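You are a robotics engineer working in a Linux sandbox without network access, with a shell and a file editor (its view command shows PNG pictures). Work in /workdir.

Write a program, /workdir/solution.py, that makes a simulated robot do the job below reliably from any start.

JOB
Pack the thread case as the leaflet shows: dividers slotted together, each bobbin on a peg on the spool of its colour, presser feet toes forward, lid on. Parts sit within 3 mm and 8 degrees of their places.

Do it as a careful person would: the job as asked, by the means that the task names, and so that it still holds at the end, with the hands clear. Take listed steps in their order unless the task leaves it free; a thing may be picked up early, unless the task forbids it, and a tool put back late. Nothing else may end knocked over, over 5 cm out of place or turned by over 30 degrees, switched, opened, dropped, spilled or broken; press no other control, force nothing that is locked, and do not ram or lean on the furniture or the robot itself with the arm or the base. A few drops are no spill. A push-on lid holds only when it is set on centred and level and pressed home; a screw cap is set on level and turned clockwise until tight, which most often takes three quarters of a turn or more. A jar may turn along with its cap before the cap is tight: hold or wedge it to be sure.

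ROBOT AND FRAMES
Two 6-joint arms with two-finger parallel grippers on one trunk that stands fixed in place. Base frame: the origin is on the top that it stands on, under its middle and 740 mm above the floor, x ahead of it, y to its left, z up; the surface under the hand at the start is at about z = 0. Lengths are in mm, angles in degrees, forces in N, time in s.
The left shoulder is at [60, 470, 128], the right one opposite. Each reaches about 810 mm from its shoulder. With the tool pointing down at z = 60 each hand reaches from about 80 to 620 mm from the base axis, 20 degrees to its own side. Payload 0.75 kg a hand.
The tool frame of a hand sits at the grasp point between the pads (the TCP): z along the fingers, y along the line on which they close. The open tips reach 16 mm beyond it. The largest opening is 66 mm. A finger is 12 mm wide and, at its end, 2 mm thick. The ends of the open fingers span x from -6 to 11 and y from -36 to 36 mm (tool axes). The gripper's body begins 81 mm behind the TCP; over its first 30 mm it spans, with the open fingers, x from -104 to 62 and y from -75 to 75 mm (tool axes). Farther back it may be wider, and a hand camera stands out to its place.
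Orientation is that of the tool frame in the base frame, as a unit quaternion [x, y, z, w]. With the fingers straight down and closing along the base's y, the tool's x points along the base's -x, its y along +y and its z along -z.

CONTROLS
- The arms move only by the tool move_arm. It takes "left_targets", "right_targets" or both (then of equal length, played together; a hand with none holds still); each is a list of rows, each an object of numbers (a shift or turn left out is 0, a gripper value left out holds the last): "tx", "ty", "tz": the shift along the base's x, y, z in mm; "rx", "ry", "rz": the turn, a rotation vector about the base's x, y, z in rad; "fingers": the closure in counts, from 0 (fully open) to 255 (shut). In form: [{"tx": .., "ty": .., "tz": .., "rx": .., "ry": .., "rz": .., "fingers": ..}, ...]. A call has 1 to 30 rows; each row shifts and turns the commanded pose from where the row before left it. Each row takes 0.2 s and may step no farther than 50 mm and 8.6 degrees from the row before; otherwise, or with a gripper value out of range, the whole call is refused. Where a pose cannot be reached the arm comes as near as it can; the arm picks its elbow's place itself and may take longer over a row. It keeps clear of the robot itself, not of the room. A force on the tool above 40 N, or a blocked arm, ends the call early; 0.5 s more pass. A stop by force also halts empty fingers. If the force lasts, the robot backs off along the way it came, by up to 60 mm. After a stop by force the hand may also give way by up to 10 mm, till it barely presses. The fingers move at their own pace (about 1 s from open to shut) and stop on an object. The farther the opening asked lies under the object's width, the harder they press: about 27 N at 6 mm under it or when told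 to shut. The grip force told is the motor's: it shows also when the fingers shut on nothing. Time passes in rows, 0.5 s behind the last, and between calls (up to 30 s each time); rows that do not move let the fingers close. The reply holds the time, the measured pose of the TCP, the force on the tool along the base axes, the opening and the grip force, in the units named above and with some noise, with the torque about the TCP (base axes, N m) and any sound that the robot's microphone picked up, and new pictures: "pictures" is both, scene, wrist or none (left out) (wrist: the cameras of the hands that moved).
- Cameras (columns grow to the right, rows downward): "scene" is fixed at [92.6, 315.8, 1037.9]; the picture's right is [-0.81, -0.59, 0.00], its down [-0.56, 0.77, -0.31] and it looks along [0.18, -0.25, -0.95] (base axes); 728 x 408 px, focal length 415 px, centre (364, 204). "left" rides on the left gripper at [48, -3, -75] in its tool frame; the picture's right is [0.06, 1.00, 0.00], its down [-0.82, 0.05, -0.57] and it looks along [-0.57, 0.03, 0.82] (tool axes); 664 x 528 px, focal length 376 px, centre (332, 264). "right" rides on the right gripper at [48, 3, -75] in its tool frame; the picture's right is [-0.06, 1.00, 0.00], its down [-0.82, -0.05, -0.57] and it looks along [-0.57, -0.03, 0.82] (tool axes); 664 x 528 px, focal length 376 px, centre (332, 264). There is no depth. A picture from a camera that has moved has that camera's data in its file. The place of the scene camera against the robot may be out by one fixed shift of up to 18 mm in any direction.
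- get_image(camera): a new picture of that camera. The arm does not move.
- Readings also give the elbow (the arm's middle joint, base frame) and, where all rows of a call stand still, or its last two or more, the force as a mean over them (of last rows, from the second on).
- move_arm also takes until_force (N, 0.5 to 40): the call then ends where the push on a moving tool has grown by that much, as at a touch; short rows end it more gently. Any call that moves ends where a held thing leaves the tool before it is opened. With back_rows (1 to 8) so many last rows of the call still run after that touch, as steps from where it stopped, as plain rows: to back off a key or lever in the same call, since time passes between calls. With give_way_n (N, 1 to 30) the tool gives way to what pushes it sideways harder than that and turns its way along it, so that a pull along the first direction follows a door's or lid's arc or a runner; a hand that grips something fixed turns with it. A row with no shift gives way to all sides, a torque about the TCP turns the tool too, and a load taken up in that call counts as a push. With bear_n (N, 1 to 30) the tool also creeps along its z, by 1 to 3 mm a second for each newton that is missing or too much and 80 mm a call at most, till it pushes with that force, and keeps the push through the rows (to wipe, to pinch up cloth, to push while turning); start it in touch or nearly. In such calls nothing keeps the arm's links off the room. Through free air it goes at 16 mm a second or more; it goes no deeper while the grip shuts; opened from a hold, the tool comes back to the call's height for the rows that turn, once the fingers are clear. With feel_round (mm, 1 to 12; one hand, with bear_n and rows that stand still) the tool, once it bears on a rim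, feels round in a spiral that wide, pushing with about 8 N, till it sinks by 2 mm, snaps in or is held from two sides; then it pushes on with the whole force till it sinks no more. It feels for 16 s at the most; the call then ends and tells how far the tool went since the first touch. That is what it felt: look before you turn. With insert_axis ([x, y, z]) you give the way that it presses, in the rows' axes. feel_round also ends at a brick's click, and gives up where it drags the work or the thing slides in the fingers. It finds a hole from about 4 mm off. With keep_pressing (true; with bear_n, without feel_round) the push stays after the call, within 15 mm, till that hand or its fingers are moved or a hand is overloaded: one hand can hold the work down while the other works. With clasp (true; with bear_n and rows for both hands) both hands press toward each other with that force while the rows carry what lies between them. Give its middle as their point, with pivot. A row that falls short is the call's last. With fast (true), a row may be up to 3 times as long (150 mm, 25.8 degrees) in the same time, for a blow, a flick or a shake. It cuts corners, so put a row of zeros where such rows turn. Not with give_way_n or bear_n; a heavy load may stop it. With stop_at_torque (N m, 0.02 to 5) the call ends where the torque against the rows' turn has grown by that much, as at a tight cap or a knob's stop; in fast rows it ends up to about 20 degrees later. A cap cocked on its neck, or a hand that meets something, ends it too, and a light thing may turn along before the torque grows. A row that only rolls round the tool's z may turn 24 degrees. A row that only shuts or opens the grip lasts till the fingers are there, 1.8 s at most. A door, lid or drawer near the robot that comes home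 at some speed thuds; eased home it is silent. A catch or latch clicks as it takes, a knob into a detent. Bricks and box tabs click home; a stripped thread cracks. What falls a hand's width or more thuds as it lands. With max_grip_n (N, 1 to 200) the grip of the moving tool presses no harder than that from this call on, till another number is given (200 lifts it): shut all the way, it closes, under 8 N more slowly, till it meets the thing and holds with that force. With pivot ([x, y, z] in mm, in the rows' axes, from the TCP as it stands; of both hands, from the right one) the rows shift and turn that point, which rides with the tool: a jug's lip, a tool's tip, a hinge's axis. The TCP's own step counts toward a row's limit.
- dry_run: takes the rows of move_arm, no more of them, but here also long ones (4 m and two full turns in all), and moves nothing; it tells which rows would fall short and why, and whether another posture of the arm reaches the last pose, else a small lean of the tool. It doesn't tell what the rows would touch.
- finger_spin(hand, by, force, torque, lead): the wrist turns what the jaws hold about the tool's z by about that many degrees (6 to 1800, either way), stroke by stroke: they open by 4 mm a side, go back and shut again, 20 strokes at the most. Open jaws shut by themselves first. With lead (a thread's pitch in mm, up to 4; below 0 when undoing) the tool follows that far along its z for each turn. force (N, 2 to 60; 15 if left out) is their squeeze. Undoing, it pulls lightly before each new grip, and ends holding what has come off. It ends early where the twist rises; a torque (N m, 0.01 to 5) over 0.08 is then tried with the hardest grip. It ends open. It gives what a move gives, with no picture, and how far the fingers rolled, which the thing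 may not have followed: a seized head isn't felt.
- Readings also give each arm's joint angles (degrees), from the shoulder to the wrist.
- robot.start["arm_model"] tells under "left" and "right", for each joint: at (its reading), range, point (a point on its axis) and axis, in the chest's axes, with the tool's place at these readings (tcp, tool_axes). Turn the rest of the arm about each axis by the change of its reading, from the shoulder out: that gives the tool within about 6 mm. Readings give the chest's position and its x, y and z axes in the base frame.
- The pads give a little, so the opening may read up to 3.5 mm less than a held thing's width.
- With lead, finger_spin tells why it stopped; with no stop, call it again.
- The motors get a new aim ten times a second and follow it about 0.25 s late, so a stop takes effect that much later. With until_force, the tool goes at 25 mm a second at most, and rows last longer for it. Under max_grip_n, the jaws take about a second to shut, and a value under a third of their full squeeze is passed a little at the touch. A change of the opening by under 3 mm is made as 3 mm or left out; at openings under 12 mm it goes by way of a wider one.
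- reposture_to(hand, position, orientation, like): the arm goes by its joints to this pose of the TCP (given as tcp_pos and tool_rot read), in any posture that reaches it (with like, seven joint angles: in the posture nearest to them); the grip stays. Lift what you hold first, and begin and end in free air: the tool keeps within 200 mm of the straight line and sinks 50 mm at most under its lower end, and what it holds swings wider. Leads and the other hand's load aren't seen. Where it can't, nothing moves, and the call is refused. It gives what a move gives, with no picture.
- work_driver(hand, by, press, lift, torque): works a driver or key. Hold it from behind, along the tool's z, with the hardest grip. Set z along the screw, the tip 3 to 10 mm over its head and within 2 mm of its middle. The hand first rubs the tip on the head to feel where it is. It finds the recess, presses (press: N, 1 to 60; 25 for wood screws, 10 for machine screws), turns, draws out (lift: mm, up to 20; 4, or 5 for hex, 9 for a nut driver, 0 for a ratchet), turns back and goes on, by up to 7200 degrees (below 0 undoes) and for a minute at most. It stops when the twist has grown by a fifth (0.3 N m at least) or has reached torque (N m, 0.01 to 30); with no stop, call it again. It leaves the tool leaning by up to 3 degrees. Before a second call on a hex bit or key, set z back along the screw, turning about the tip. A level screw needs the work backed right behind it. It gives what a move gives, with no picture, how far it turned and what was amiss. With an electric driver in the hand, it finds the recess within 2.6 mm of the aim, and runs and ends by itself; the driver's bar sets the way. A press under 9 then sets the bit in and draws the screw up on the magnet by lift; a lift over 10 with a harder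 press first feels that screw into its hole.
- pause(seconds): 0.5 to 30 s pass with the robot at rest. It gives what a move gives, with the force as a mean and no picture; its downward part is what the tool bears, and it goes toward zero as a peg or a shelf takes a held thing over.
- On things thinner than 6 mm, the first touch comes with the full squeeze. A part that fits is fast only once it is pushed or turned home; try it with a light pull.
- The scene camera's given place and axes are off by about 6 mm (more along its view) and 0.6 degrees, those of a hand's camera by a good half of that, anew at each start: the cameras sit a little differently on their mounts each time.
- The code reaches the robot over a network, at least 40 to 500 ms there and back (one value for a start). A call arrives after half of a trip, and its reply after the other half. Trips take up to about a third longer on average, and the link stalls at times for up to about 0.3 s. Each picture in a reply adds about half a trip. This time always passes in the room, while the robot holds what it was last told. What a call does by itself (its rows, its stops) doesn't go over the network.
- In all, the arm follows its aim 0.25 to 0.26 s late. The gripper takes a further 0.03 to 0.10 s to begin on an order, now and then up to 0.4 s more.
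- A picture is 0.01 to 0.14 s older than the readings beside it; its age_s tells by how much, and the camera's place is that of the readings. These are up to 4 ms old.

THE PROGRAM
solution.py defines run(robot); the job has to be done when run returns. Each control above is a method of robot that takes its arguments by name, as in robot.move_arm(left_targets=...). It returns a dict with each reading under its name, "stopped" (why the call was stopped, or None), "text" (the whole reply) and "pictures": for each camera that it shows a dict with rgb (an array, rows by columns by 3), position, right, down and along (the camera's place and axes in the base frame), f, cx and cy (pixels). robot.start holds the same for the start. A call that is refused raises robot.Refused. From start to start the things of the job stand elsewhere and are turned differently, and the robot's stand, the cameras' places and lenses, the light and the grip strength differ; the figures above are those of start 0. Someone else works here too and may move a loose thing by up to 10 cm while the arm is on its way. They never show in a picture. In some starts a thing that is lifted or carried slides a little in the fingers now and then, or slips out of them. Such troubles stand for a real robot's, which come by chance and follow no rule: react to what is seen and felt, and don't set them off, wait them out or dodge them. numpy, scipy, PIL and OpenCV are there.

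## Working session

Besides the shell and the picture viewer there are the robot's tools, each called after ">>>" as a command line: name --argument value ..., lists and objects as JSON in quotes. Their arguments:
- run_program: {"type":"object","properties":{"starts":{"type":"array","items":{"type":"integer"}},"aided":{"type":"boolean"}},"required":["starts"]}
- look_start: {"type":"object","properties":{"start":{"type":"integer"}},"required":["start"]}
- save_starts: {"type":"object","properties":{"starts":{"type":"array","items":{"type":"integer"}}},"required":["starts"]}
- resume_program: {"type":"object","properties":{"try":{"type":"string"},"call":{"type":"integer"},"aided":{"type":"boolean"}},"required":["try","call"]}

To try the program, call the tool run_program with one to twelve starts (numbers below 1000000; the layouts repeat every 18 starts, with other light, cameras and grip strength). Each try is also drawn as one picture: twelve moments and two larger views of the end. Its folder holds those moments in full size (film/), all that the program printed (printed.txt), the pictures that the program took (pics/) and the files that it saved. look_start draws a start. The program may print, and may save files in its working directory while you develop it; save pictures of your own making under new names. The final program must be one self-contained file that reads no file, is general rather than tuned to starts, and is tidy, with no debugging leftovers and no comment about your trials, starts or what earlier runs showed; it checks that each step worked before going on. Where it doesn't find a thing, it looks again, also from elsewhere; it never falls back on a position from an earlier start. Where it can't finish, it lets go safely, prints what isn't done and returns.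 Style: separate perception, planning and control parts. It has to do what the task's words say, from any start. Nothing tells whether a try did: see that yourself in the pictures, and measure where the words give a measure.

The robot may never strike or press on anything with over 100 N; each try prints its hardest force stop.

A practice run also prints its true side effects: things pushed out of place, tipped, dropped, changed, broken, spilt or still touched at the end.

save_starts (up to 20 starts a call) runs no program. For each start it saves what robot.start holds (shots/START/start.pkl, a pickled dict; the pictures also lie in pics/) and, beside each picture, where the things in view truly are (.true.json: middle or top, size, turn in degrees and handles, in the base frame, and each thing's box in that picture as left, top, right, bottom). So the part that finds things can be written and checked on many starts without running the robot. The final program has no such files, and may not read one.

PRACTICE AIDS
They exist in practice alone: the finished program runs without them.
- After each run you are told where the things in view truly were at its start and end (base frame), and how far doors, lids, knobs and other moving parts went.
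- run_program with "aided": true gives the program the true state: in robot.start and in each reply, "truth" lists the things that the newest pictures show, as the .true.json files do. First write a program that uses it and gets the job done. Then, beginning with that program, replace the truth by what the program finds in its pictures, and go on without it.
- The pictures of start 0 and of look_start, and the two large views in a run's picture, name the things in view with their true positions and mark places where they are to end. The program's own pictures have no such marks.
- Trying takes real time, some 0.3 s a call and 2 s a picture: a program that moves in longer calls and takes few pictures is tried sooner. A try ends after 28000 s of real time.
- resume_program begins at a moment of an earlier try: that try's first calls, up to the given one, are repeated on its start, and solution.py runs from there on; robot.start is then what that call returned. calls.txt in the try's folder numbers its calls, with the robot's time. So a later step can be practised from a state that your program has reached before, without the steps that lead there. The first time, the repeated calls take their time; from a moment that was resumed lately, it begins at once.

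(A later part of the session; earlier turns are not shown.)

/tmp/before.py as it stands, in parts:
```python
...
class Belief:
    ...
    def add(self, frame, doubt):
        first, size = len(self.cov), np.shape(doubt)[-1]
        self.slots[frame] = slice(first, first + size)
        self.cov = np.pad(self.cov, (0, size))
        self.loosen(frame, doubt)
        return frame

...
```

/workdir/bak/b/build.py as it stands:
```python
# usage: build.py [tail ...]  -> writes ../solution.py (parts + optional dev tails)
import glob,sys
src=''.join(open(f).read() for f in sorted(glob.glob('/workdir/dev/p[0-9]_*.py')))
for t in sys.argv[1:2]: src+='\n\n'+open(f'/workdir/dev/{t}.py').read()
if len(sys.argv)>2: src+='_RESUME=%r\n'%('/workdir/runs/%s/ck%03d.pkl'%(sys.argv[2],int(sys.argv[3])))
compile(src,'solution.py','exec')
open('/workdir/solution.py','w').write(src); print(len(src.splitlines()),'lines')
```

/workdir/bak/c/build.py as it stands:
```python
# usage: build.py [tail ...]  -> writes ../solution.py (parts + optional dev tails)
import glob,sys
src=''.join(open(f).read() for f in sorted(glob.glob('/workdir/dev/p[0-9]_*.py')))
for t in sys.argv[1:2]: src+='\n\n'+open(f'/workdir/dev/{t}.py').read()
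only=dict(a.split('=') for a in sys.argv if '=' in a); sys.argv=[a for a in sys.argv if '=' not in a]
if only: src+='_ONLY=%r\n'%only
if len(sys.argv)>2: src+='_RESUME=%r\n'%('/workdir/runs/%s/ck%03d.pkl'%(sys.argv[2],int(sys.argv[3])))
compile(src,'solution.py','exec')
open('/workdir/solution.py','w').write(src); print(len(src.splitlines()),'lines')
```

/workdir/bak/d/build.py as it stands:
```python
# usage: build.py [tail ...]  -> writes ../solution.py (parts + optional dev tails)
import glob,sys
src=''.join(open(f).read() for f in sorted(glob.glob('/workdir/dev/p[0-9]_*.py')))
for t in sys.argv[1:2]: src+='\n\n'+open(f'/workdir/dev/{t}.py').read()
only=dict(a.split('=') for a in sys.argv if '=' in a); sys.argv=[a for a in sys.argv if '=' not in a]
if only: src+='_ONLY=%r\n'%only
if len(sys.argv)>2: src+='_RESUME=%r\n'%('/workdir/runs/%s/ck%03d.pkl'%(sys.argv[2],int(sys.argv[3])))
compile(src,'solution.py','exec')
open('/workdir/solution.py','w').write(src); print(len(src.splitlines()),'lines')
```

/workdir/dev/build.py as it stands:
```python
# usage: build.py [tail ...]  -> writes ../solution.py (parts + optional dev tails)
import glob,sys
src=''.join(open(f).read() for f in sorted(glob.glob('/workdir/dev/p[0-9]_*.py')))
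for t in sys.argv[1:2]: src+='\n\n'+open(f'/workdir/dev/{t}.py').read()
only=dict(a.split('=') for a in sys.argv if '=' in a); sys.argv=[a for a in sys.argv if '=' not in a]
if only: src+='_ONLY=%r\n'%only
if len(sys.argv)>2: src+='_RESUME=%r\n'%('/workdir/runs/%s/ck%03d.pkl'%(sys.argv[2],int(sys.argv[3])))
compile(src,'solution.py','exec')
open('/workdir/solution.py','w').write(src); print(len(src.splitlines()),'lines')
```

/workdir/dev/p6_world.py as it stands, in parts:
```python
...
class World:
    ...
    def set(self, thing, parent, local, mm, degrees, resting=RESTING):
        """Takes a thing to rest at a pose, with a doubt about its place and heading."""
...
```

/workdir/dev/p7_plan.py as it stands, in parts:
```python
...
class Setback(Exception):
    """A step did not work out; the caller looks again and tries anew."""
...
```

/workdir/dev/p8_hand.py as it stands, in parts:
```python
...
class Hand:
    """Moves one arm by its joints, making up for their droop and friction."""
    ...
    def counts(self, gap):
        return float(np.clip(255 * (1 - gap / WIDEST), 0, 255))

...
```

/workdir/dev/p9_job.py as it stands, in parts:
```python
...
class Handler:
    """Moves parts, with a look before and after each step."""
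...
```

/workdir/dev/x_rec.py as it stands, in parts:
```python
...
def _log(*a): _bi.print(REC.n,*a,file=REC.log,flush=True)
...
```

```bash
cd /workdir/dev; cat > x_drop_tail.py <<'E'

_G=np.random.default_rng(int(_os.getcwd().split('start')[-1])); _DONE=set(); _ARM=[]
_CHANCE=dict(divider=0,peg=.12,bobbin=.12,spool=.35,foot=.6,block=.8,bottle=.6,tin=.6,lid=.4)
_pick=Handler.pick
def _p3(H,th,hold):
    _pick(H,th,hold)
    if id(th) not in _DONE:
        _DONE.add(id(th))
        if _G.random()<_CHANCE[th.name.split()[-1]]: _ARM.append(th)
Handler.pick=_p3
_send=Hand.send
def _s3(h,rows,picture=False,**o):
    if _ARM and h.held and len(rows)>5:
        th=_ARM.pop(); k=int(_G.integers(0,3) if _G.random()<.85 else _G.integers(3,len(rows)-2))
        rows=rows[:k+2]+[{},{}]; rows[k]['fingers']=h.counts(h.gap+9); _send(h,rows); _log('FAULT drop',th.name,k)
        raise Setback('')
    _send(h,rows,picture,**o)
Hand.send=_s3
_LAST=[]
def print(*a):
    _log('!!',*a)
    if str(a[0]) and str(a[0]) not in _LAST and a[0]!='pics': _LAST.append(str(a[0])); _bi.print(REC.n,str(a[0])[:330 if 'File' in str(a[0]) else 110])
E
cat x_rec.py x_drop_tail.py > x_drop.py; python build.py x_drop
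```

```text
2714 lines
```

>>> run_program --starts '[184,186,187,189,192,195,196,197]' --aided true

```text
start 184: the program ran to its end; ended at 502 s after 223 calls; force stops 16, the hardest at 73 N; side effects: case spool2 is still touched; picture: runs/035_start184/film.png
truly, at the start (base frame, mm): thread case middle [240.0, -12.0, 15.0], turned -8.0 degrees; long divider middle [446.0, 199.0, 22.0], turned -97.0 degrees; short divider middle [366.0, 209.0, 22.0], turned -97.0 degrees; short divider middle [406.0, 204.0, 22.0], turned -97.0 degrees; red spool middle [191.0, 367.0, 29.0], turned 121.0 degrees; bobbin peg middle [344.0, -202.0, 19.0], turned -120.0 degrees; red bobbin middle [257.0, 161.0, 30.0], turned -101.0 degrees; teal spool middle [347.0, -141.0, 29.0], turned 11.0 degrees; bobbin peg middle [401.0, -4.0, 19.0], turned 40.0 degrees; teal bobbin middle [279.0, 274.0, 30.0], turned -101.0 degrees; purple spool middle [184.0, 164.0, 29.0], turned -175.0 degrees; bobbin peg middle [168.0, -144.0, 19.0], turned -151.0 degrees; purple bobbin middle [268.0, 218.0, 30.0], turned -101.0 degrees; foot block middle [257.0, -287.0, 19.0], turned -76.0 degrees; gold presser foot middle [393.0, -85.0, 19.0], turned -126.0 degrees; white presser foot middle [83.0, -169.0, 19.0], turned -147.0 degrees
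truly, at the end (base frame, mm): thread case middle [251.0, -70.0, 15.0], turned -33.0 degrees; long divider middle [251.0, -69.0, 18.0], turned 147.0 degrees; short divider middle [280.0, -88.0, 18.0], turned -123.0 degrees; short divider middle [223.0, -51.0, 18.0], turned 57.0 degrees; red spool middle [212.0, -7.0, 35.0], turned 59.0 degrees; bobbin peg middle [344.0, -202.0, 19.0], turned -120.0 degrees; red bobbin middle [258.0, 161.0, 30.0], turned -101.0 degrees; teal spool middle [269.0, -42.0, 35.0], turned 7.0 degrees; bobbin peg middle [352.0, 35.0, 12.0], turned 48.0 degrees; teal bobbin middle [279.0, 275.0, 30.0], turned -100.0 degrees; purple spool middle [332.0, 91.0, 34.0], turned -88.0 degrees; bobbin peg middle [168.0, -144.0, 19.0], turned -151.0 degrees; purple bobbin middle [269.0, 218.0, 30.0], turned -101.0 degrees; foot block middle [257.0, -287.0, 19.0], turned -76.0 degrees; gold presser foot middle [394.0, -87.0, 19.0], turned -124.0 degrees; white presser foot middle [83.0, -169.0, 19.0], turned -147.0 degrees
166 the fingers did not close well on the purple spool
170 the purple spool is not where it was
192 the left arm stopped: stopped in row 12 (left hand): the force on the tool passed its limit at 61 N (the readi
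195 the left arm stopped: stopped (left hand): the force on the tool passed its limit at 44 N (the readings are fr
198 the left arm stopped: stopped (left hand): the force on the tool passed its limit at 42 N (the readings are fr
201 the left arm stopped: stopped (left hand): the force on the tool passed its limit at 40 N (the readings are fr
209 the left arm stopped: stopped in row 2 (left hand): the force on the tool passed its limit at 54 N (the readin
212 the purple spool could not be put in its place
223 Not in place: purple spool, peg, peg, peg, red bobbin, teal bobbin, purple bobbin, foot block, oil bottle, pin

start 186: the program ran to its end; ended at 759 s after 327 calls; force stops 2, the hardest at 57 N; side effects: case block is still touched; picture: runs/035_start186/film.png
truly, at the start (base frame, mm): thread case middle [330.0, -3.0, 15.0], turned -89.0 degrees; long divider middle [484.0, 234.0, 22.0], turned -103.0 degrees; short divider middle [406.0, 252.0, 22.0], turned -103.0 degrees; short divider middle [445.0, 243.0, 22.0], turned -103.0 degrees; red spool middle [634.0, 256.0, 29.0], turned -45.0 degrees; bobbin peg middle [521.0, 99.0, 19.0], turned -124.0 degrees; red bobbin middle [276.0, 195.0, 30.0], turned -78.0 degrees; teal spool middle [45.0, 197.0, 29.0], turned -89.0 degrees; bobbin peg middle [181.0, 38.0, 19.0], turned -58.0 degrees; teal bobbin middle [252.0, 309.0, 30.0], turned -78.0 degrees; purple spool middle [103.0, 26.0, 29.0], turned 146.0 degrees; bobbin peg middle [318.0, -280.0, 19.0], turned 117.0 degrees; purple bobbin middle [264.0, 252.0, 30.0], turned -78.0 degrees; foot block middle [389.0, -236.0, 19.0], turned -90.0 degrees; gold presser foot middle [213.0, -111.0, 19.0], turned 114.0 degrees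; white presser foot middle [147.0, -48.0, 19.0], turned -62.0 degrees
truly, at the end (base frame, mm): thread case middle [332.0, -9.0, 15.0], turned -89.0 degrees; long divider middle [332.0, -8.0, 18.0], turned 91.0 degrees; short divider middle [331.0, 25.0, 18.0], turned -179.0 degrees; short divider middle [334.0, -42.0, 18.0], turned -179.0 degrees; red spool middle [363.0, 59.0, 35.0], turned -74.0 degrees; red bobbin middle [363.0, 59.0, 79.0], turned -74.0 degrees; teal spool middle [364.0, -9.0, 35.0], turned 33.0 degrees; teal bobbin middle [364.0, -8.0, 79.0], turned -26.0 degrees; purple spool middle [365.0, -75.0, 35.0], turned 118.0 degrees; bobbin peg middle [365.0, -74.0, 67.0], turned 133.0 degrees; purple bobbin middle [365.0, -75.0, 79.0], turned 31.0 degrees; foot block middle [182.0, -26.0, 21.0], turned -88.0 degrees; gold presser foot middle [238.0, -108.0, 19.0], turned 109.0 degrees; white presser foot middle [141.0, -47.0, 19.0], turned -51.0 degrees; black presser foot middle [454.0, -283.0, 19.0], turned 93.0 degrees; oil bottle middle [294.0, -390.0, 39.0], turned -61.0 degrees
282 the foot block is not where it was
295 the right arm stopped: stopped in row 18 (right hand): the force on the tool passed its limit at 57 N (the rea
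297 the right arm stopped: it found no way there; nothing moved
304 the foot block could not be put in its place
307 Not in place: foot block, oil bottle, pin tin, gold foot, white foot, black foot, lid

start 187: the program ran to its end; ended at 1009 s after 263 calls; force stops 0; side effects: none; picture: runs/035_start187/film.png
truly, at the start (base frame, mm): thread case middle [302.0, 35.0, 15.0], turned 180.0 degrees; long divider middle [471.0, 375.0, 22.0], turned -94.0 degrees; short divider middle [391.0, 380.0, 22.0], turned -94.0 degrees; short divider middle [431.0, 378.0, 22.0], turned -94.0 degrees; red spool middle [395.0, 253.0, 29.0], turned -85.0 degrees; bobbin peg middle [489.0, -106.0, 19.0], turned 76.0 degrees; red bobbin middle [303.0, 264.0, 30.0], turned -68.0 degrees; teal spool middle [297.0, 180.0, 29.0], turned 42.0 degrees; bobbin peg middle [633.0, 311.0, 19.0], turned -44.0 degrees; teal bobbin middle [260.0, 372.0, 30.0], turned -68.0 degrees; purple spool middle [275.0, 499.0, 29.0], turned -106.0 degrees; bobbin peg middle [420.0, 150.0, 19.0], turned 4.0 degrees; purple bobbin middle [282.0, 318.0, 30.0], turned -68.0 degrees; foot block middle [329.0, -103.0, 19.0], turned 174.0 degrees; gold presser foot middle [414.0, -116.0, 19.0], turned 1.0 degrees; white presser foot middle [203.0, -180.0, 19.0], turned -172.0 degrees
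truly, at the end (base frame, mm): thread case middle [302.0, 33.0, 15.0], turned 179.0 degrees; long divider middle [302.0, 33.0, 18.0], turned 179.0 degrees; short divider middle [336.0, 32.0, 18.0], turned -91.0 degrees; short divider middle [268.0, 34.0, 18.0], turned 89.0 degrees; red spool middle [418.0, 153.0, 21.0], turned 96.0 degrees; bobbin peg middle [489.0, -106.0, 19.0], turned 76.0 degrees; red bobbin middle [303.0, 264.0, 30.0], turned -68.0 degrees; teal spool middle [297.0, 180.0, 29.0], turned 42.0 degrees; bobbin peg middle [633.0, 311.0, 19.0], turned -44.0 degrees; teal bobbin middle [260.0, 372.0, 30.0], turned -68.0 degrees; purple spool middle [275.0, 499.0, 29.0], turned -106.0 degrees; bobbin peg middle [429.0, 72.0, 10.0], turned 73.0 degrees; purple bobbin middle [282.0, 318.0, 30.0], turned -68.0 degrees; foot block middle [329.0, -103.0, 19.0], turned 174.0 degrees; gold presser foot middle [414.0, -116.0, 19.0], turned 1.0 degrees; white presser foot middle [203.0, -180.0, 19.0], turned -172.0 degrees
104 the fingers did not close well on the red spool
108 the red spool is not where it was
129 the red spool is not to be found
262 the red spool could not be put in its place
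263 Not in place: red spool, teal spool, purple spool, peg, peg, peg, red bobbin, teal bobbin, purple bobbin, foot

start 189: the program ran to its end; ended at 340 s after 151 calls; force stops 6, the hardest at 59 N; side effects: case pegs is still touched; picture: runs/035_start189/film.png
truly, at the start (base frame, mm): thread case middle [348.0, 50.0, 15.0], turned -90.0 degrees; long divider middle [501.0, 332.0, 22.0], turned -80.0 degrees; short divider middle [422.0, 318.0, 22.0], turned -80.0 degrees; short divider middle [461.0, 325.0, 22.0], turned -80.0 degrees; red spool middle [112.0, 187.0, 29.0], turned 73.0 degrees; bobbin peg middle [459.0, -71.0, 19.0], turned 68.0 degrees; red bobbin middle [268.0, 252.0, 30.0], turned -90.0 degrees; teal spool middle [353.0, 328.0, 29.0], turned -78.0 degrees; bobbin peg middle [173.0, 117.0, 19.0], turned 145.0 degrees; teal bobbin middle [268.0, 368.0, 30.0], turned -90.0 degrees; purple spool middle [172.0, 347.0, 29.0], turned 157.0 degrees; bobbin peg middle [444.0, 194.0, 19.0], turned -42.0 degrees; purple bobbin middle [268.0, 310.0, 30.0], turned -90.0 degrees; foot block middle [307.0, -256.0, 19.0], turned -67.0 degrees; gold presser foot middle [247.0, 85.0, 19.0], turned -178.0 degrees; white presser foot middle [334.0, 213.0, 19.0], turned 178.0 degrees
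truly, at the end (base frame, mm): thread case middle [357.0, -83.0, 15.0], turned -55.0 degrees; long divider middle [357.0, -82.0, 18.0], turned -55.0 degrees; short divider middle [376.0, -111.0, 18.0], turned -145.0 degrees; short divider middle [337.0, -55.0, 18.0], turned -145.0 degrees; red spool middle [343.0, -6.0, 35.0], turned 136.0 degrees; bobbin peg middle [459.0, -71.0, 19.0], turned 68.0 degrees; red bobbin middle [265.0, 63.0, 30.0], turned -111.0 degrees; teal spool middle [347.0, 346.0, 29.0], turned -74.0 degrees; bobbin peg middle [173.0, 117.0, 19.0], turned 145.0 degrees; teal bobbin middle [302.0, 172.0, 30.0], turned -107.0 degrees; purple spool middle [172.0, 347.0, 29.0], turned 157.0 degrees; bobbin peg middle [444.0, 194.0, 19.0], turned -42.0 degrees; purple bobbin middle [283.0, 118.0, 30.0], turned -109.0 degrees; foot block middle [307.0, -256.0, 19.0], turned -67.0 degrees; gold presser foot middle [216.0, -25.0, 19.0], turned -122.0 degrees; black presser foot middle [230.0, -297.0, 19.0], turned -76.0 degrees
116 the left arm stopped: stopped in row 8 (left hand): the force on the tool passed its limit at 48 N (the readin
119 the left arm stopped: stopped (left hand): the force on the tool passed its limit at 54 N (the readings are fr
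121 the left arm stopped: it found no way there; nothing moved
121 the teal spool could not be put in its place
121 Not in place: teal spool, purple spool, peg, peg, peg, red bobbin, teal bobbin, purple bobbin, foot block, oil

start 192: the program ran to its end; ended at 471 s after 201 calls; force stops 10, the hardest at 60 N; side effects: case shell is still touched; picture: runs/035_start192/film.png
truly, at the start (base frame, mm): thread case middle [357.0, -47.0, 15.0], turned -78.0 degrees; long divider middle [496.0, 272.0, 22.0], turned -102.0 degrees; short divider middle [418.0, 289.0, 22.0], turned -102.0 degrees; short divider middle [457.0, 280.0, 22.0], turned -102.0 degrees; red spool middle [239.0, 248.0, 29.0], turned -14.0 degrees; bobbin peg middle [477.0, -198.0, 19.0], turned -80.0 degrees; red bobbin middle [136.0, 124.0, 30.0], turned -93.0 degrees; teal spool middle [215.0, -68.0, 29.0], turned 21.0 degrees; bobbin peg middle [289.0, 107.0, 19.0], turned -169.0 degrees; teal bobbin middle [142.0, 240.0, 30.0], turned -93.0 degrees; purple spool middle [273.0, 328.0, 29.0], turned 80.0 degrees; bobbin peg middle [425.0, -228.0, 19.0], turned 149.0 degrees; purple bobbin middle [139.0, 182.0, 30.0], turned -93.0 degrees; foot block middle [184.0, -351.0, 19.0], turned -11.0 degrees; gold presser foot middle [267.0, -418.0, 19.0], turned -169.0 degrees; white presser foot middle [146.0, -28.0, 19.0], turned 5.0 degrees
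truly, at the end (base frame, mm): thread case middle [432.0, -3.0, 15.0], turned -90.0 degrees; long divider middle [433.0, -3.0, 18.0], turned 90.0 degrees; short divider middle [433.0, -37.0, 18.0], turned 180.0 degrees; short divider middle [433.0, 31.0, 18.0], turned 180.0 degrees; red spool middle [464.0, 64.0, 35.0], turned -157.0 degrees; bobbin peg middle [477.0, -198.0, 19.0], turned -80.0 degrees; red bobbin middle [136.0, 124.0, 30.0], turned -93.0 degrees; teal spool middle [262.0, -42.0, 21.0], turned 102.0 degrees; bobbin peg middle [289.0, 107.0, 19.0], turned -169.0 degrees; teal bobbin middle [142.0, 240.0, 30.0], turned -93.0 degrees; purple spool middle [273.0, 328.0, 29.0], turned 80.0 degrees; bobbin peg middle [425.0, -228.0, 19.0], turned 149.0 degrees; purple bobbin middle [139.0, 182.0, 30.0], turned -93.0 degrees; foot block middle [184.0, -351.0, 19.0], turned -11.0 degrees; gold presser foot middle [267.0, -418.0, 19.0], turned -169.0 degrees; white presser foot middle [146.0, -28.0, 19.0], turned 5.0 degrees
123 the left arm stopped: stopped in row 7 (left hand): the held thing left the tool; the commanded pose is now th
164 the right arm stopped: stopped in row 3 (right hand): the force on the tool passed its limit at 40 N (the read
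169 the right arm stopped: stopped (right hand): the force on the tool passed its limit at 48 N (the readings are 
172 the right arm stopped: stopped (right hand): the force on the tool passed its limit at 49 N (the readings are 
175 the right arm stopped: stopped (right hand): the force on the tool passed its limit at 58 N (the readings are 
176 the right arm stopped: it found no way there; nothing moved
176 the teal spool could not be put in its place
176 Not in place: teal spool, purple spool, peg, peg, peg, red bobbin, teal bobbin, purple bobbin, foot block, oil

start 195: the program ran to its end; ended at 354 s after 129 calls; force stops 0; side effects: none; picture: runs/035_start195/film.png
truly, at the start (base frame, mm): thread case middle [348.0, -50.0, 15.0], turned -90.0 degrees; long divider middle [493.0, 253.0, 22.0], turned -87.0 degrees; short divider middle [413.0, 249.0, 22.0], turned -87.0 degrees; short divider middle [453.0, 251.0, 22.0], turned -87.0 degrees; red spool middle [144.0, -32.0, 29.0], turned 54.0 degrees; bobbin peg middle [366.0, -229.0, 19.0], turned -52.0 degrees; red bobbin middle [160.0, 144.0, 30.0], turned -99.0 degrees; teal spool middle [335.0, 192.0, 29.0], turned -118.0 degrees; bobbin peg middle [422.0, 126.0, 19.0], turned -132.0 degrees; teal bobbin middle [178.0, 258.0, 30.0], turned -99.0 degrees; purple spool middle [319.0, 295.0, 29.0], turned 55.0 degrees; bobbin peg middle [492.0, -184.0, 19.0], turned 74.0 degrees; purple bobbin middle [169.0, 201.0, 30.0], turned -99.0 degrees; foot block middle [269.0, -389.0, 19.0], turned 137.0 degrees; gold presser foot middle [310.0, -269.0, 19.0], turned 110.0 degrees; white presser foot middle [354.0, -184.0, 19.0], turned -105.0 degrees
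truly, at the end (base frame, mm): thread case middle [347.0, -47.0, 15.0], turned -91.0 degrees; long divider middle [348.0, -47.0, 18.0], turned 89.0 degrees; short divider middle [348.0, -13.0, 18.0], turned -1.0 degrees; short divider middle [348.0, -81.0, 18.0], turned -1.0 degrees; red spool middle [144.0, -31.0, 29.0], turned 56.0 degrees; bobbin peg middle [366.0, -229.0, 19.0], turned -52.0 degrees; red bobbin middle [160.0, 144.0, 30.0], turned -99.0 degrees; teal spool middle [335.0, 192.0, 29.0], turned -118.0 degrees; bobbin peg middle [422.0, 126.0, 19.0], turned -132.0 degrees; teal bobbin middle [178.0, 258.0, 30.0], turned -99.0 degrees; purple spool middle [319.0, 295.0, 29.0], turned 55.0 degrees; bobbin peg middle [492.0, -184.0, 19.0], turned 74.0 degrees; purple bobbin middle [169.0, 201.0, 30.0], turned -99.0 degrees; foot block middle [269.0, -389.0, 19.0], turned 137.0 degrees; gold presser foot middle [310.0, -269.0, 19.0], turned 110.0 degrees; white presser foot middle [354.0, -184.0, 19.0], turned -105.0 degrees
39 the long divider does not go home
129 the left arm stopped: out of reach
129 no clear way for the left hand
129 the red spool could not be put in its place
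129 Not in place: red spool, teal spool, purple spool, peg, peg, peg, red bobbin, teal bobbin, purple bobbin, foot

start 196: the program ran to its end; ended at 573 s after 245 calls; force stops 2, the hardest at 58 N; side effects: none; picture: runs/035_start196/film.png
truly, at the start (base frame, mm): thread case middle [308.0, 84.0, 15.0], turned -79.0 degrees; long divider middle [525.0, 344.0, 22.0], turned -93.0 degrees; short divider middle [445.0, 349.0, 22.0], turned -93.0 degrees; short divider middle [485.0, 346.0, 22.0], turned -93.0 degrees; red spool middle [262.0, 507.0, 29.0], turned 32.0 degrees; bobbin peg middle [151.0, 109.0, 19.0], turned -156.0 degrees; red bobbin middle [220.0, 268.0, 30.0], turned -101.0 degrees; teal spool middle [380.0, 255.0, 29.0], turned -175.0 degrees; bobbin peg middle [274.0, -168.0, 19.0], turned -82.0 degrees; teal bobbin middle [241.0, 382.0, 30.0], turned -101.0 degrees; purple spool middle [64.0, 218.0, 29.0], turned -6.0 degrees; bobbin peg middle [221.0, -127.0, 19.0], turned 76.0 degrees; purple bobbin middle [231.0, 325.0, 30.0], turned -101.0 degrees; foot block middle [204.0, -224.0, 19.0], turned -92.0 degrees; gold presser foot middle [281.0, -322.0, 19.0], turned 162.0 degrees; white presser foot middle [227.0, -327.0, 19.0], turned -31.0 degrees
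truly, at the end (base frame, mm): thread case middle [325.0, 87.0, 15.0], turned -83.0 degrees; long divider middle [325.0, 88.0, 18.0], turned -83.0 degrees; short divider middle [321.0, 122.0, 18.0], turned -173.0 degrees; short divider middle [329.0, 54.0, 18.0], turned -173.0 degrees; red spool middle [350.0, 163.0, 35.0], turned -29.0 degrees; bobbin peg middle [125.0, 116.0, 11.0], turned -134.0 degrees; red bobbin middle [220.0, 268.0, 30.0], turned -101.0 degrees; teal spool middle [212.0, 31.0, 21.0], turned -161.0 degrees; bobbin peg middle [274.0, -168.0, 19.0], turned -82.0 degrees; teal bobbin middle [241.0, 382.0, 30.0], turned -101.0 degrees; purple spool middle [64.0, 218.0, 29.0], turned -6.0 degrees; bobbin peg middle [221.0, -127.0, 19.0], turned 76.0 degrees; purple bobbin middle [231.0, 325.0, 30.0], turned -101.0 degrees; foot block middle [204.0, -224.0, 19.0], turned -92.0 degrees; gold presser foot middle [281.0, -322.0, 19.0], turned 162.0 degrees; white presser foot middle [227.0, -327.0, 19.0], turned -31.0 degrees
82 the red spool is not where it was
133 the fingers did not close well on the teal spool
148 the teal spool does not sit in the fingers as it should
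187 the teal spool is not where it was
232 the left arm stopped: stopped in row 4 (left hand): the force on the tool passed its limit at 58 N (the readin
236 the teal spool could not be put in its place
236 Not in place: teal spool, purple spool, peg, peg, peg, red bobbin, teal bobbin, purple bobbin, foot block, oil

start 197: the program ran to its end; ended at 763 s after 368 calls; force stops 9, the hardest at 56 N; side effects: none; picture: runs/035_start197/film.png
truly, at the start (base frame, mm): thread case middle [263.0, 13.0, 15.0], turned 90.0 degrees; long divider middle [428.0, 296.0, 22.0], turned -102.0 degrees; short divider middle [350.0, 313.0, 22.0], turned -102.0 degrees; short divider middle [389.0, 305.0, 22.0], turned -102.0 degrees; red spool middle [158.0, 253.0, 29.0], turned 4.0 degrees; bobbin peg middle [63.0, 145.0, 19.0], turned -8.0 degrees; red bobbin middle [259.0, 211.0, 30.0], turned -76.0 degrees; teal spool middle [318.0, 454.0, 29.0], turned 59.0 degrees; bobbin peg middle [285.0, -137.0, 19.0], turned -73.0 degrees; teal bobbin middle [232.0, 324.0, 30.0], turned -76.0 degrees; purple spool middle [564.0, 311.0, 29.0], turned 135.0 degrees; bobbin peg middle [456.0, 144.0, 19.0], turned 36.0 degrees; purple bobbin middle [246.0, 267.0, 30.0], turned -76.0 degrees; foot block middle [76.0, -310.0, 19.0], turned 69.0 degrees; gold presser foot middle [148.0, -112.0, 19.0], turned -135.0 degrees; white presser foot middle [288.0, -251.0, 19.0], turned -110.0 degrees
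truly, at the end (base frame, mm): thread case middle [303.0, -38.0, 15.0], turned 93.0 degrees; long divider middle [303.0, -38.0, 18.0], turned -87.0 degrees; short divider middle [301.0, -4.0, 18.0], turned -177.0 degrees; short divider middle [305.0, -72.0, 18.0], turned -177.0 degrees; red spool middle [276.0, -106.0, 35.0], turned 38.0 degrees; bobbin peg middle [23.0, 101.0, 11.0], turned 177.0 degrees; bobbin peg middle [276.0, -107.0, 67.0], turned -55.0 degrees; foot block middle [76.0, -310.0, 19.0], turned 69.0 degrees; gold presser foot middle [148.0, -112.0, 19.0], turned -135.0 degrees; white presser foot middle [288.0, -251.0, 19.0], turned -110.0 degrees; black presser foot middle [166.0, -319.0, 19.0], turned 134.0 degrees; oil bottle middle [214.0, -249.0, 39.0], turned 2.0 degrees; pin tin middle [308.0, -362.0, 23.0], turned 165.0 degrees; case lid middle [423.0, -285.0, 50.0], turned -90.0 degrees; cone holder middle [313.0, -570.0, 23.0], turned -90.0 degrees; pin rack middle [443.0, 0.0, 13.0], turned -90.0 degrees
108 the left arm stopped: out of reach
199 the peg does not go home
246 the left arm stopped: stopped in row 2 (left hand): the held thing left the tool; the commanded pose is now th
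264 the fingers did not close well on the peg
272 the left arm stopped: stopped in row 3 (left hand): the held thing left the tool; the commanded pose is now th
324 the peg is not where it was
339 the left arm stopped: stopped (left hand): the force on the tool passed its limit at 46 N (the readings are fr
342 the left arm stopped: stopped (left hand): the force on the tool passed its limit at 55 N (the readings are fr
345 the left arm stopped: stopped (left hand): the force on the tool passed its limit at 43 N (the readings are fr
345 the left arm stopped: it found no way there; nothing moved
345 the peg could not be put in its place
345 Not in place: peg, red bobbin, teal bobbin, purple bobbin, foot block, oil bottle, pin tin, gold foot, white f
```

```bash
cd /workdir/dev; ls; cat x_drop_tail.py; python build.py; wc -l ../solution.py
```

```text
__pycache__
build.py
cal.py
ck.py
core.py
dimfit.py
ed.py
ends.py
ev.py
fe.py
fing.pkl
fing.py
guard.py
hm.py
kfit.py
kin.py
lay.py
layouts.pkl
lf.py
lg
mc.py
mcd.py
mcs.py
mkev.py
mont.py
multi.py
mv.py
p0_geom.py
p1_arm.py
p2_parts.py
p3_edges.py
p4_belief.py
p5_search.py
p6_world.py
p7_plan.py
p8_hand.py
p9_job.py
par.sh
pics.py
pk.py
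plot.py
replay.py
rp.py
rs.py
sfm.py
sfm0.pkl
sfm4.pkl
sh.py
shapes0.py
show.py
sim.py
slides.py
snap.py
st.py
sv.py
t.py
t1.py
t10.py
t11.py
t12.py
t13.py
t14.py
t15.py
t16.py
t17.py
t18.py
t19.py
t2.py
t20.py
t21.py
t22.py
t23.py
t24.py
t25.py
t26.py
t27.py
t27b.py
t28.py
t3.py
t4.py
t5.py
t6.py
t7.py
t8.py
t9.py
tr.py
tr2.py
tr3.py
x_drop.py
x_drop_tail.py
x_ev.py
x_fault.py
x_fault_tail.py
x_fine.py
x_guard.py
x_push.py
x_rec.py
x_survey.py
x_tuck.py
x_tuck_tail.py
xlib.py

_G=np.random.default_rng(int(_os.getcwd().split('start')[-1])); _DONE=set(); _ARM=[]
_CHANCE=dict(divider=0,peg=.12,bobbin=.12,spool=.35,foot=.6,block=.8,bottle=.6,tin=.6,lid=.4)
_pick=Handler.pick
def _p3(H,th,hold):
    _pick(H,th,hold)
    if id(th) not in _DONE:
        _DONE.add(id(th))
        if _G.random()<_CHANCE[th.name.split()[-1]]: _ARM.append(th)
Handler.pick=_p3
_send=Hand.send
def _s3(h,rows,picture=False,**o):
    if _ARM and h.held and len(rows)>5:
        th=_ARM.pop(); k=int(_G.integers(0,3) if _G.random()<.85 else _G.integers(3,len(rows)-2))
        rows=rows[:k+2]+[{},{}]; rows[k]['fingers']=h.counts(h.gap+9); _send(h,rows); _log('FAULT drop',th.name,k)
        raise Setback('')
    _send(h,rows,picture,**o)
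Hand.send=_s3
_LAST=[]
def print(*a):
    _log('!!',*a)
    if str(a[0]) and str(a[0]) not in _LAST and a[0]!='pics': _LAST.append(str(a[0])); _bi.print(REC.n,str(a[0])[:330 if 'File' in str(a[0]) else 110])
2533 lines
2533 ../solution.py
```

```bash
cd /workdir/dev; cat p8_hand.py
```

```text
# ============================================================================
# Control: one arm with its gripper and camera
# ============================================================================

class Hand:
    """Moves one arm by its joints, making up for their droop and friction."""

    PLAY = np.array([0.27, 0.17, 0.39, 0.05, 0.04, 0.2])
    PLAY_BY_LOAD = np.array([0, 0.063, 0, 0, 0, 0])
    DROOP = np.array([0, 0.06, 0.19, 0, 0.09, 0])
    DROOP_BY_LOAD = np.array([0, 0.14, 0.09, 0, 0, 0])

    def __init__(self, robot, side, belief, readings):
        self.robot, self.side, self.belief = robot, side, belief
        self.linkage = Linkage(robot.start, side)
        self.sign = 1 if side == 'left' else -1
        self.tool = belief.add(Tool(self.linkage, self.angles_in(readings)), Tool.DOUBT)
        mount = pose(EYE - (0, 2.7 * self.sign, 0),
                     spin(0, -2.41 * self.sign) @ spin(1, -35.03) @ spin(2, 90 - 4.2 * self.sign))
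        self.camera = belief.add(Frame(self.tool, mount), (3.5, 3, 5.5, 0.25, 0.25, 0.25))
        self.droop, self.aim, self.held = self.DROOP.copy(), None, None
        self.read(readings)

    def angles_in(self, reply):
        """The joint angles, from the joints' and the tool's readings together."""
        told = pose(reply[self.side + '_tcp_pos'], Rotation.from_quat(reply[self.side + '_tool_rot']).as_matrix())
        q = np.delete(reply[self.side + '_joint angles'], 2)
        tool, slopes = self.linkage.tool(q), self.linkage.slopes(q)
        miss = np.r_[told[:3, 3] - tool[:3, 3], step_of(pose(rotation=told[:3, :3] @ tool[:3, :3].T))[3:]]
        return q + np.linalg.solve(slopes.T @ slopes + 6 * np.eye(6), slopes.T @ miss)

    def read(self, reply):
        self.belief.moved(self.tool, self.angles_in(reply))
        self.gap = reply[self.side + '_finger_gap']
        self.picture = (reply.get('pictures') or {}).get(self.side)

    def hold(self, thing):
        self.held, self.linkage.payload = thing, thing.kind.mass if thing else 0.0

    def anchor(self):
        """Gives the arm a command that is known exactly, right where it stands."""
        self.aim = self.tool.q - self.droop_at(self.tool.q)
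        tool = self.linkage.tool(self.aim)
        self.call(self.robot.reposture_to, hand=self.side, position=tool[:3, 3].tolist(),
                  orientation=Rotation.from_matrix(tool[:3, :3]).as_quat().tolist(), like=np.insert(self.tool.q, 2, 0).tolist())

    def droop_at(self, q):
        return self.droop + self.DROOP_BY_LOAD * self.linkage.loads(q)

    def aim_for(self, q, lead):
        aim = q - self.droop_at(q) + lead * (self.PLAY + self.PLAY_BY_LOAD * np.abs(self.linkage.loads(q)))
        aim[2] = max(aim[2], Linkage.STRAIGHT + 5)
        return aim

    def rows_between(self, aims):
        tools = [self.linkage.tool(aim) for aim in aims]
        return np.array([np.r_[b[:3, 3] - a[:3, 3], Rotation.from_matrix(b[:3, :3] @ a[:3, :3].T).as_rotvec()]
                         for a, b in zip(tools, tools[1:])])

    def follow(self, path, gap=None, picture=False, free=True):
        """Goes through a list of joint readings. Only a free move teaches the arm its droop."""
        if not np.isfinite(path).all():
            raise Setback(f'the {self.side} arm does not reach')
        if self.aim is None:
            self.anchor()
        rows, last, lead = [], self.tool.q, np.zeros(6)
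        for q in path:
            lead = np.clip(lead + (q - last) / 0.12, -1, 1)
            start, end = self.aim + np.clip(self.aim_for(last, lead) - self.aim, -1.6, 1.6), self.aim_for(q, lead)
            for count in itertools.count(max(1, int(np.abs(q - last).max() / 9))):
                leg = self.rows_between([self.aim] + list(np.linspace(start, end, count + 1)[1:]))
                if np.linalg.norm(leg[:, :3], axis=1).max() < 45 and np.linalg.norm(leg[:, 3:], axis=1).max() < 0.145:
                    break
            rows += [dict(zip(('tx', 'ty', 'tz', 'rx', 'ry', 'rz'), row.tolist())) for row in leg]
            last, self.aim = q, end
        if gap is not None:
            rows[0]['fingers'] = self.counts(gap)
        far = np.abs(last - self.tool.q).max() > 15
        self.send(rows + [{}], picture)
        if free:
            self.droop += (self.tool.q - last) * (0.5 if far else 0.25)

    def send(self, rows, picture=False, **options):
        for first in range(0, len(rows), 30):
            wanted = 'wrist' if picture and first + 30 >= len(rows) else 'none'
            self.call(self.robot.move_arm, **{self.side + '_targets': rows[first:first + 30]}, pictures=wanted, **options)

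    def call(self, control, **arguments):
        try:
            reply = control(**arguments)
            self.read(reply)
            trouble = reply['stopped'] or 'out of reach' in reply['text'] and 'out of reach'
        except self.robot.Refused as refusal:
            trouble = str(refusal)
        if trouble:
            self.aim = None
            raise Setback(f'the {self.side} arm stopped: {trouble}')

    def line(self, start, goal, spacing):
        """Joint readings along the straight way between two poses of the fingers."""
        step = step_of(inverse(start) @ goal)
        count = int(max(np.linalg.norm(step[:3]), 4 * np.linalg.norm(step[3:])) / spacing) + 1
        path = [self.tool.angles(start @ nudge(step * share)) for share in np.arange(1, count + 1) / count]
        if not self.linkage.allows(np.array(path), 3).all():
            raise Setback(f'the {self.side} arm does not reach')
        return path

    def glide(self, goal, spacing=12, **options):
        self.follow(self.line(self.tool.pose, goal, spacing), **options)

    def trace(self, tools):
        """Goes through tool poses at which the held part may touch."""
        self.follow([self.tool.angles(tool) for tool in tools], free=False)

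    def settle(self, goal, points, within, upward=0.4):
        """Small moves till some points of the tool are where the goal has them. A nearly right wrist is left alone."""
        for _ in range(3):
            now = self.tool.pose
            miss = apply(goal, points) - apply(now, points)
            if np.linalg.norm(miss * (1, 1, upward), axis=1).max() < within:
                return
            turn = step_of(pose(rotation=goal[:3, :3] @ now[:3, :3].T))[3:]
            if np.linalg.norm(turn[:2]) > 0.9:
                self.glide(goal)
                continue
            slopes = (carry_step(pose(now[:3, 3] - apply(now, points.mean(0))))
                      @ self.linkage.slopes(self.tool.q))[[0, 1, 2, 5]]
            step = np.linalg.solve(slopes[:, [0, 1, 2, 5]], np.r_[miss.mean(0), turn[2]])
            self.follow([self.tool.q + np.insert(step, 3, (0, 0))])

    def counts(self, gap):
        return float(np.clip(255 * (1 - gap / WIDEST), 0, 255))

    def open(self, gap):
        """Stops pressing, so that the fingers do not spring off what they hold, and opens them."""
        self.hold(None)
        self.follow([self.tool.q], free=False)
        self.send([{'fingers': self.counts(gap)}, {}])

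    def shut(self, force):
        self.send([{'fingers': 255}, {}], max_grip_n=force)

    def snap(self):
        self.picture = self.robot.get_image(camera=self.side)['pictures'][self.side]
```

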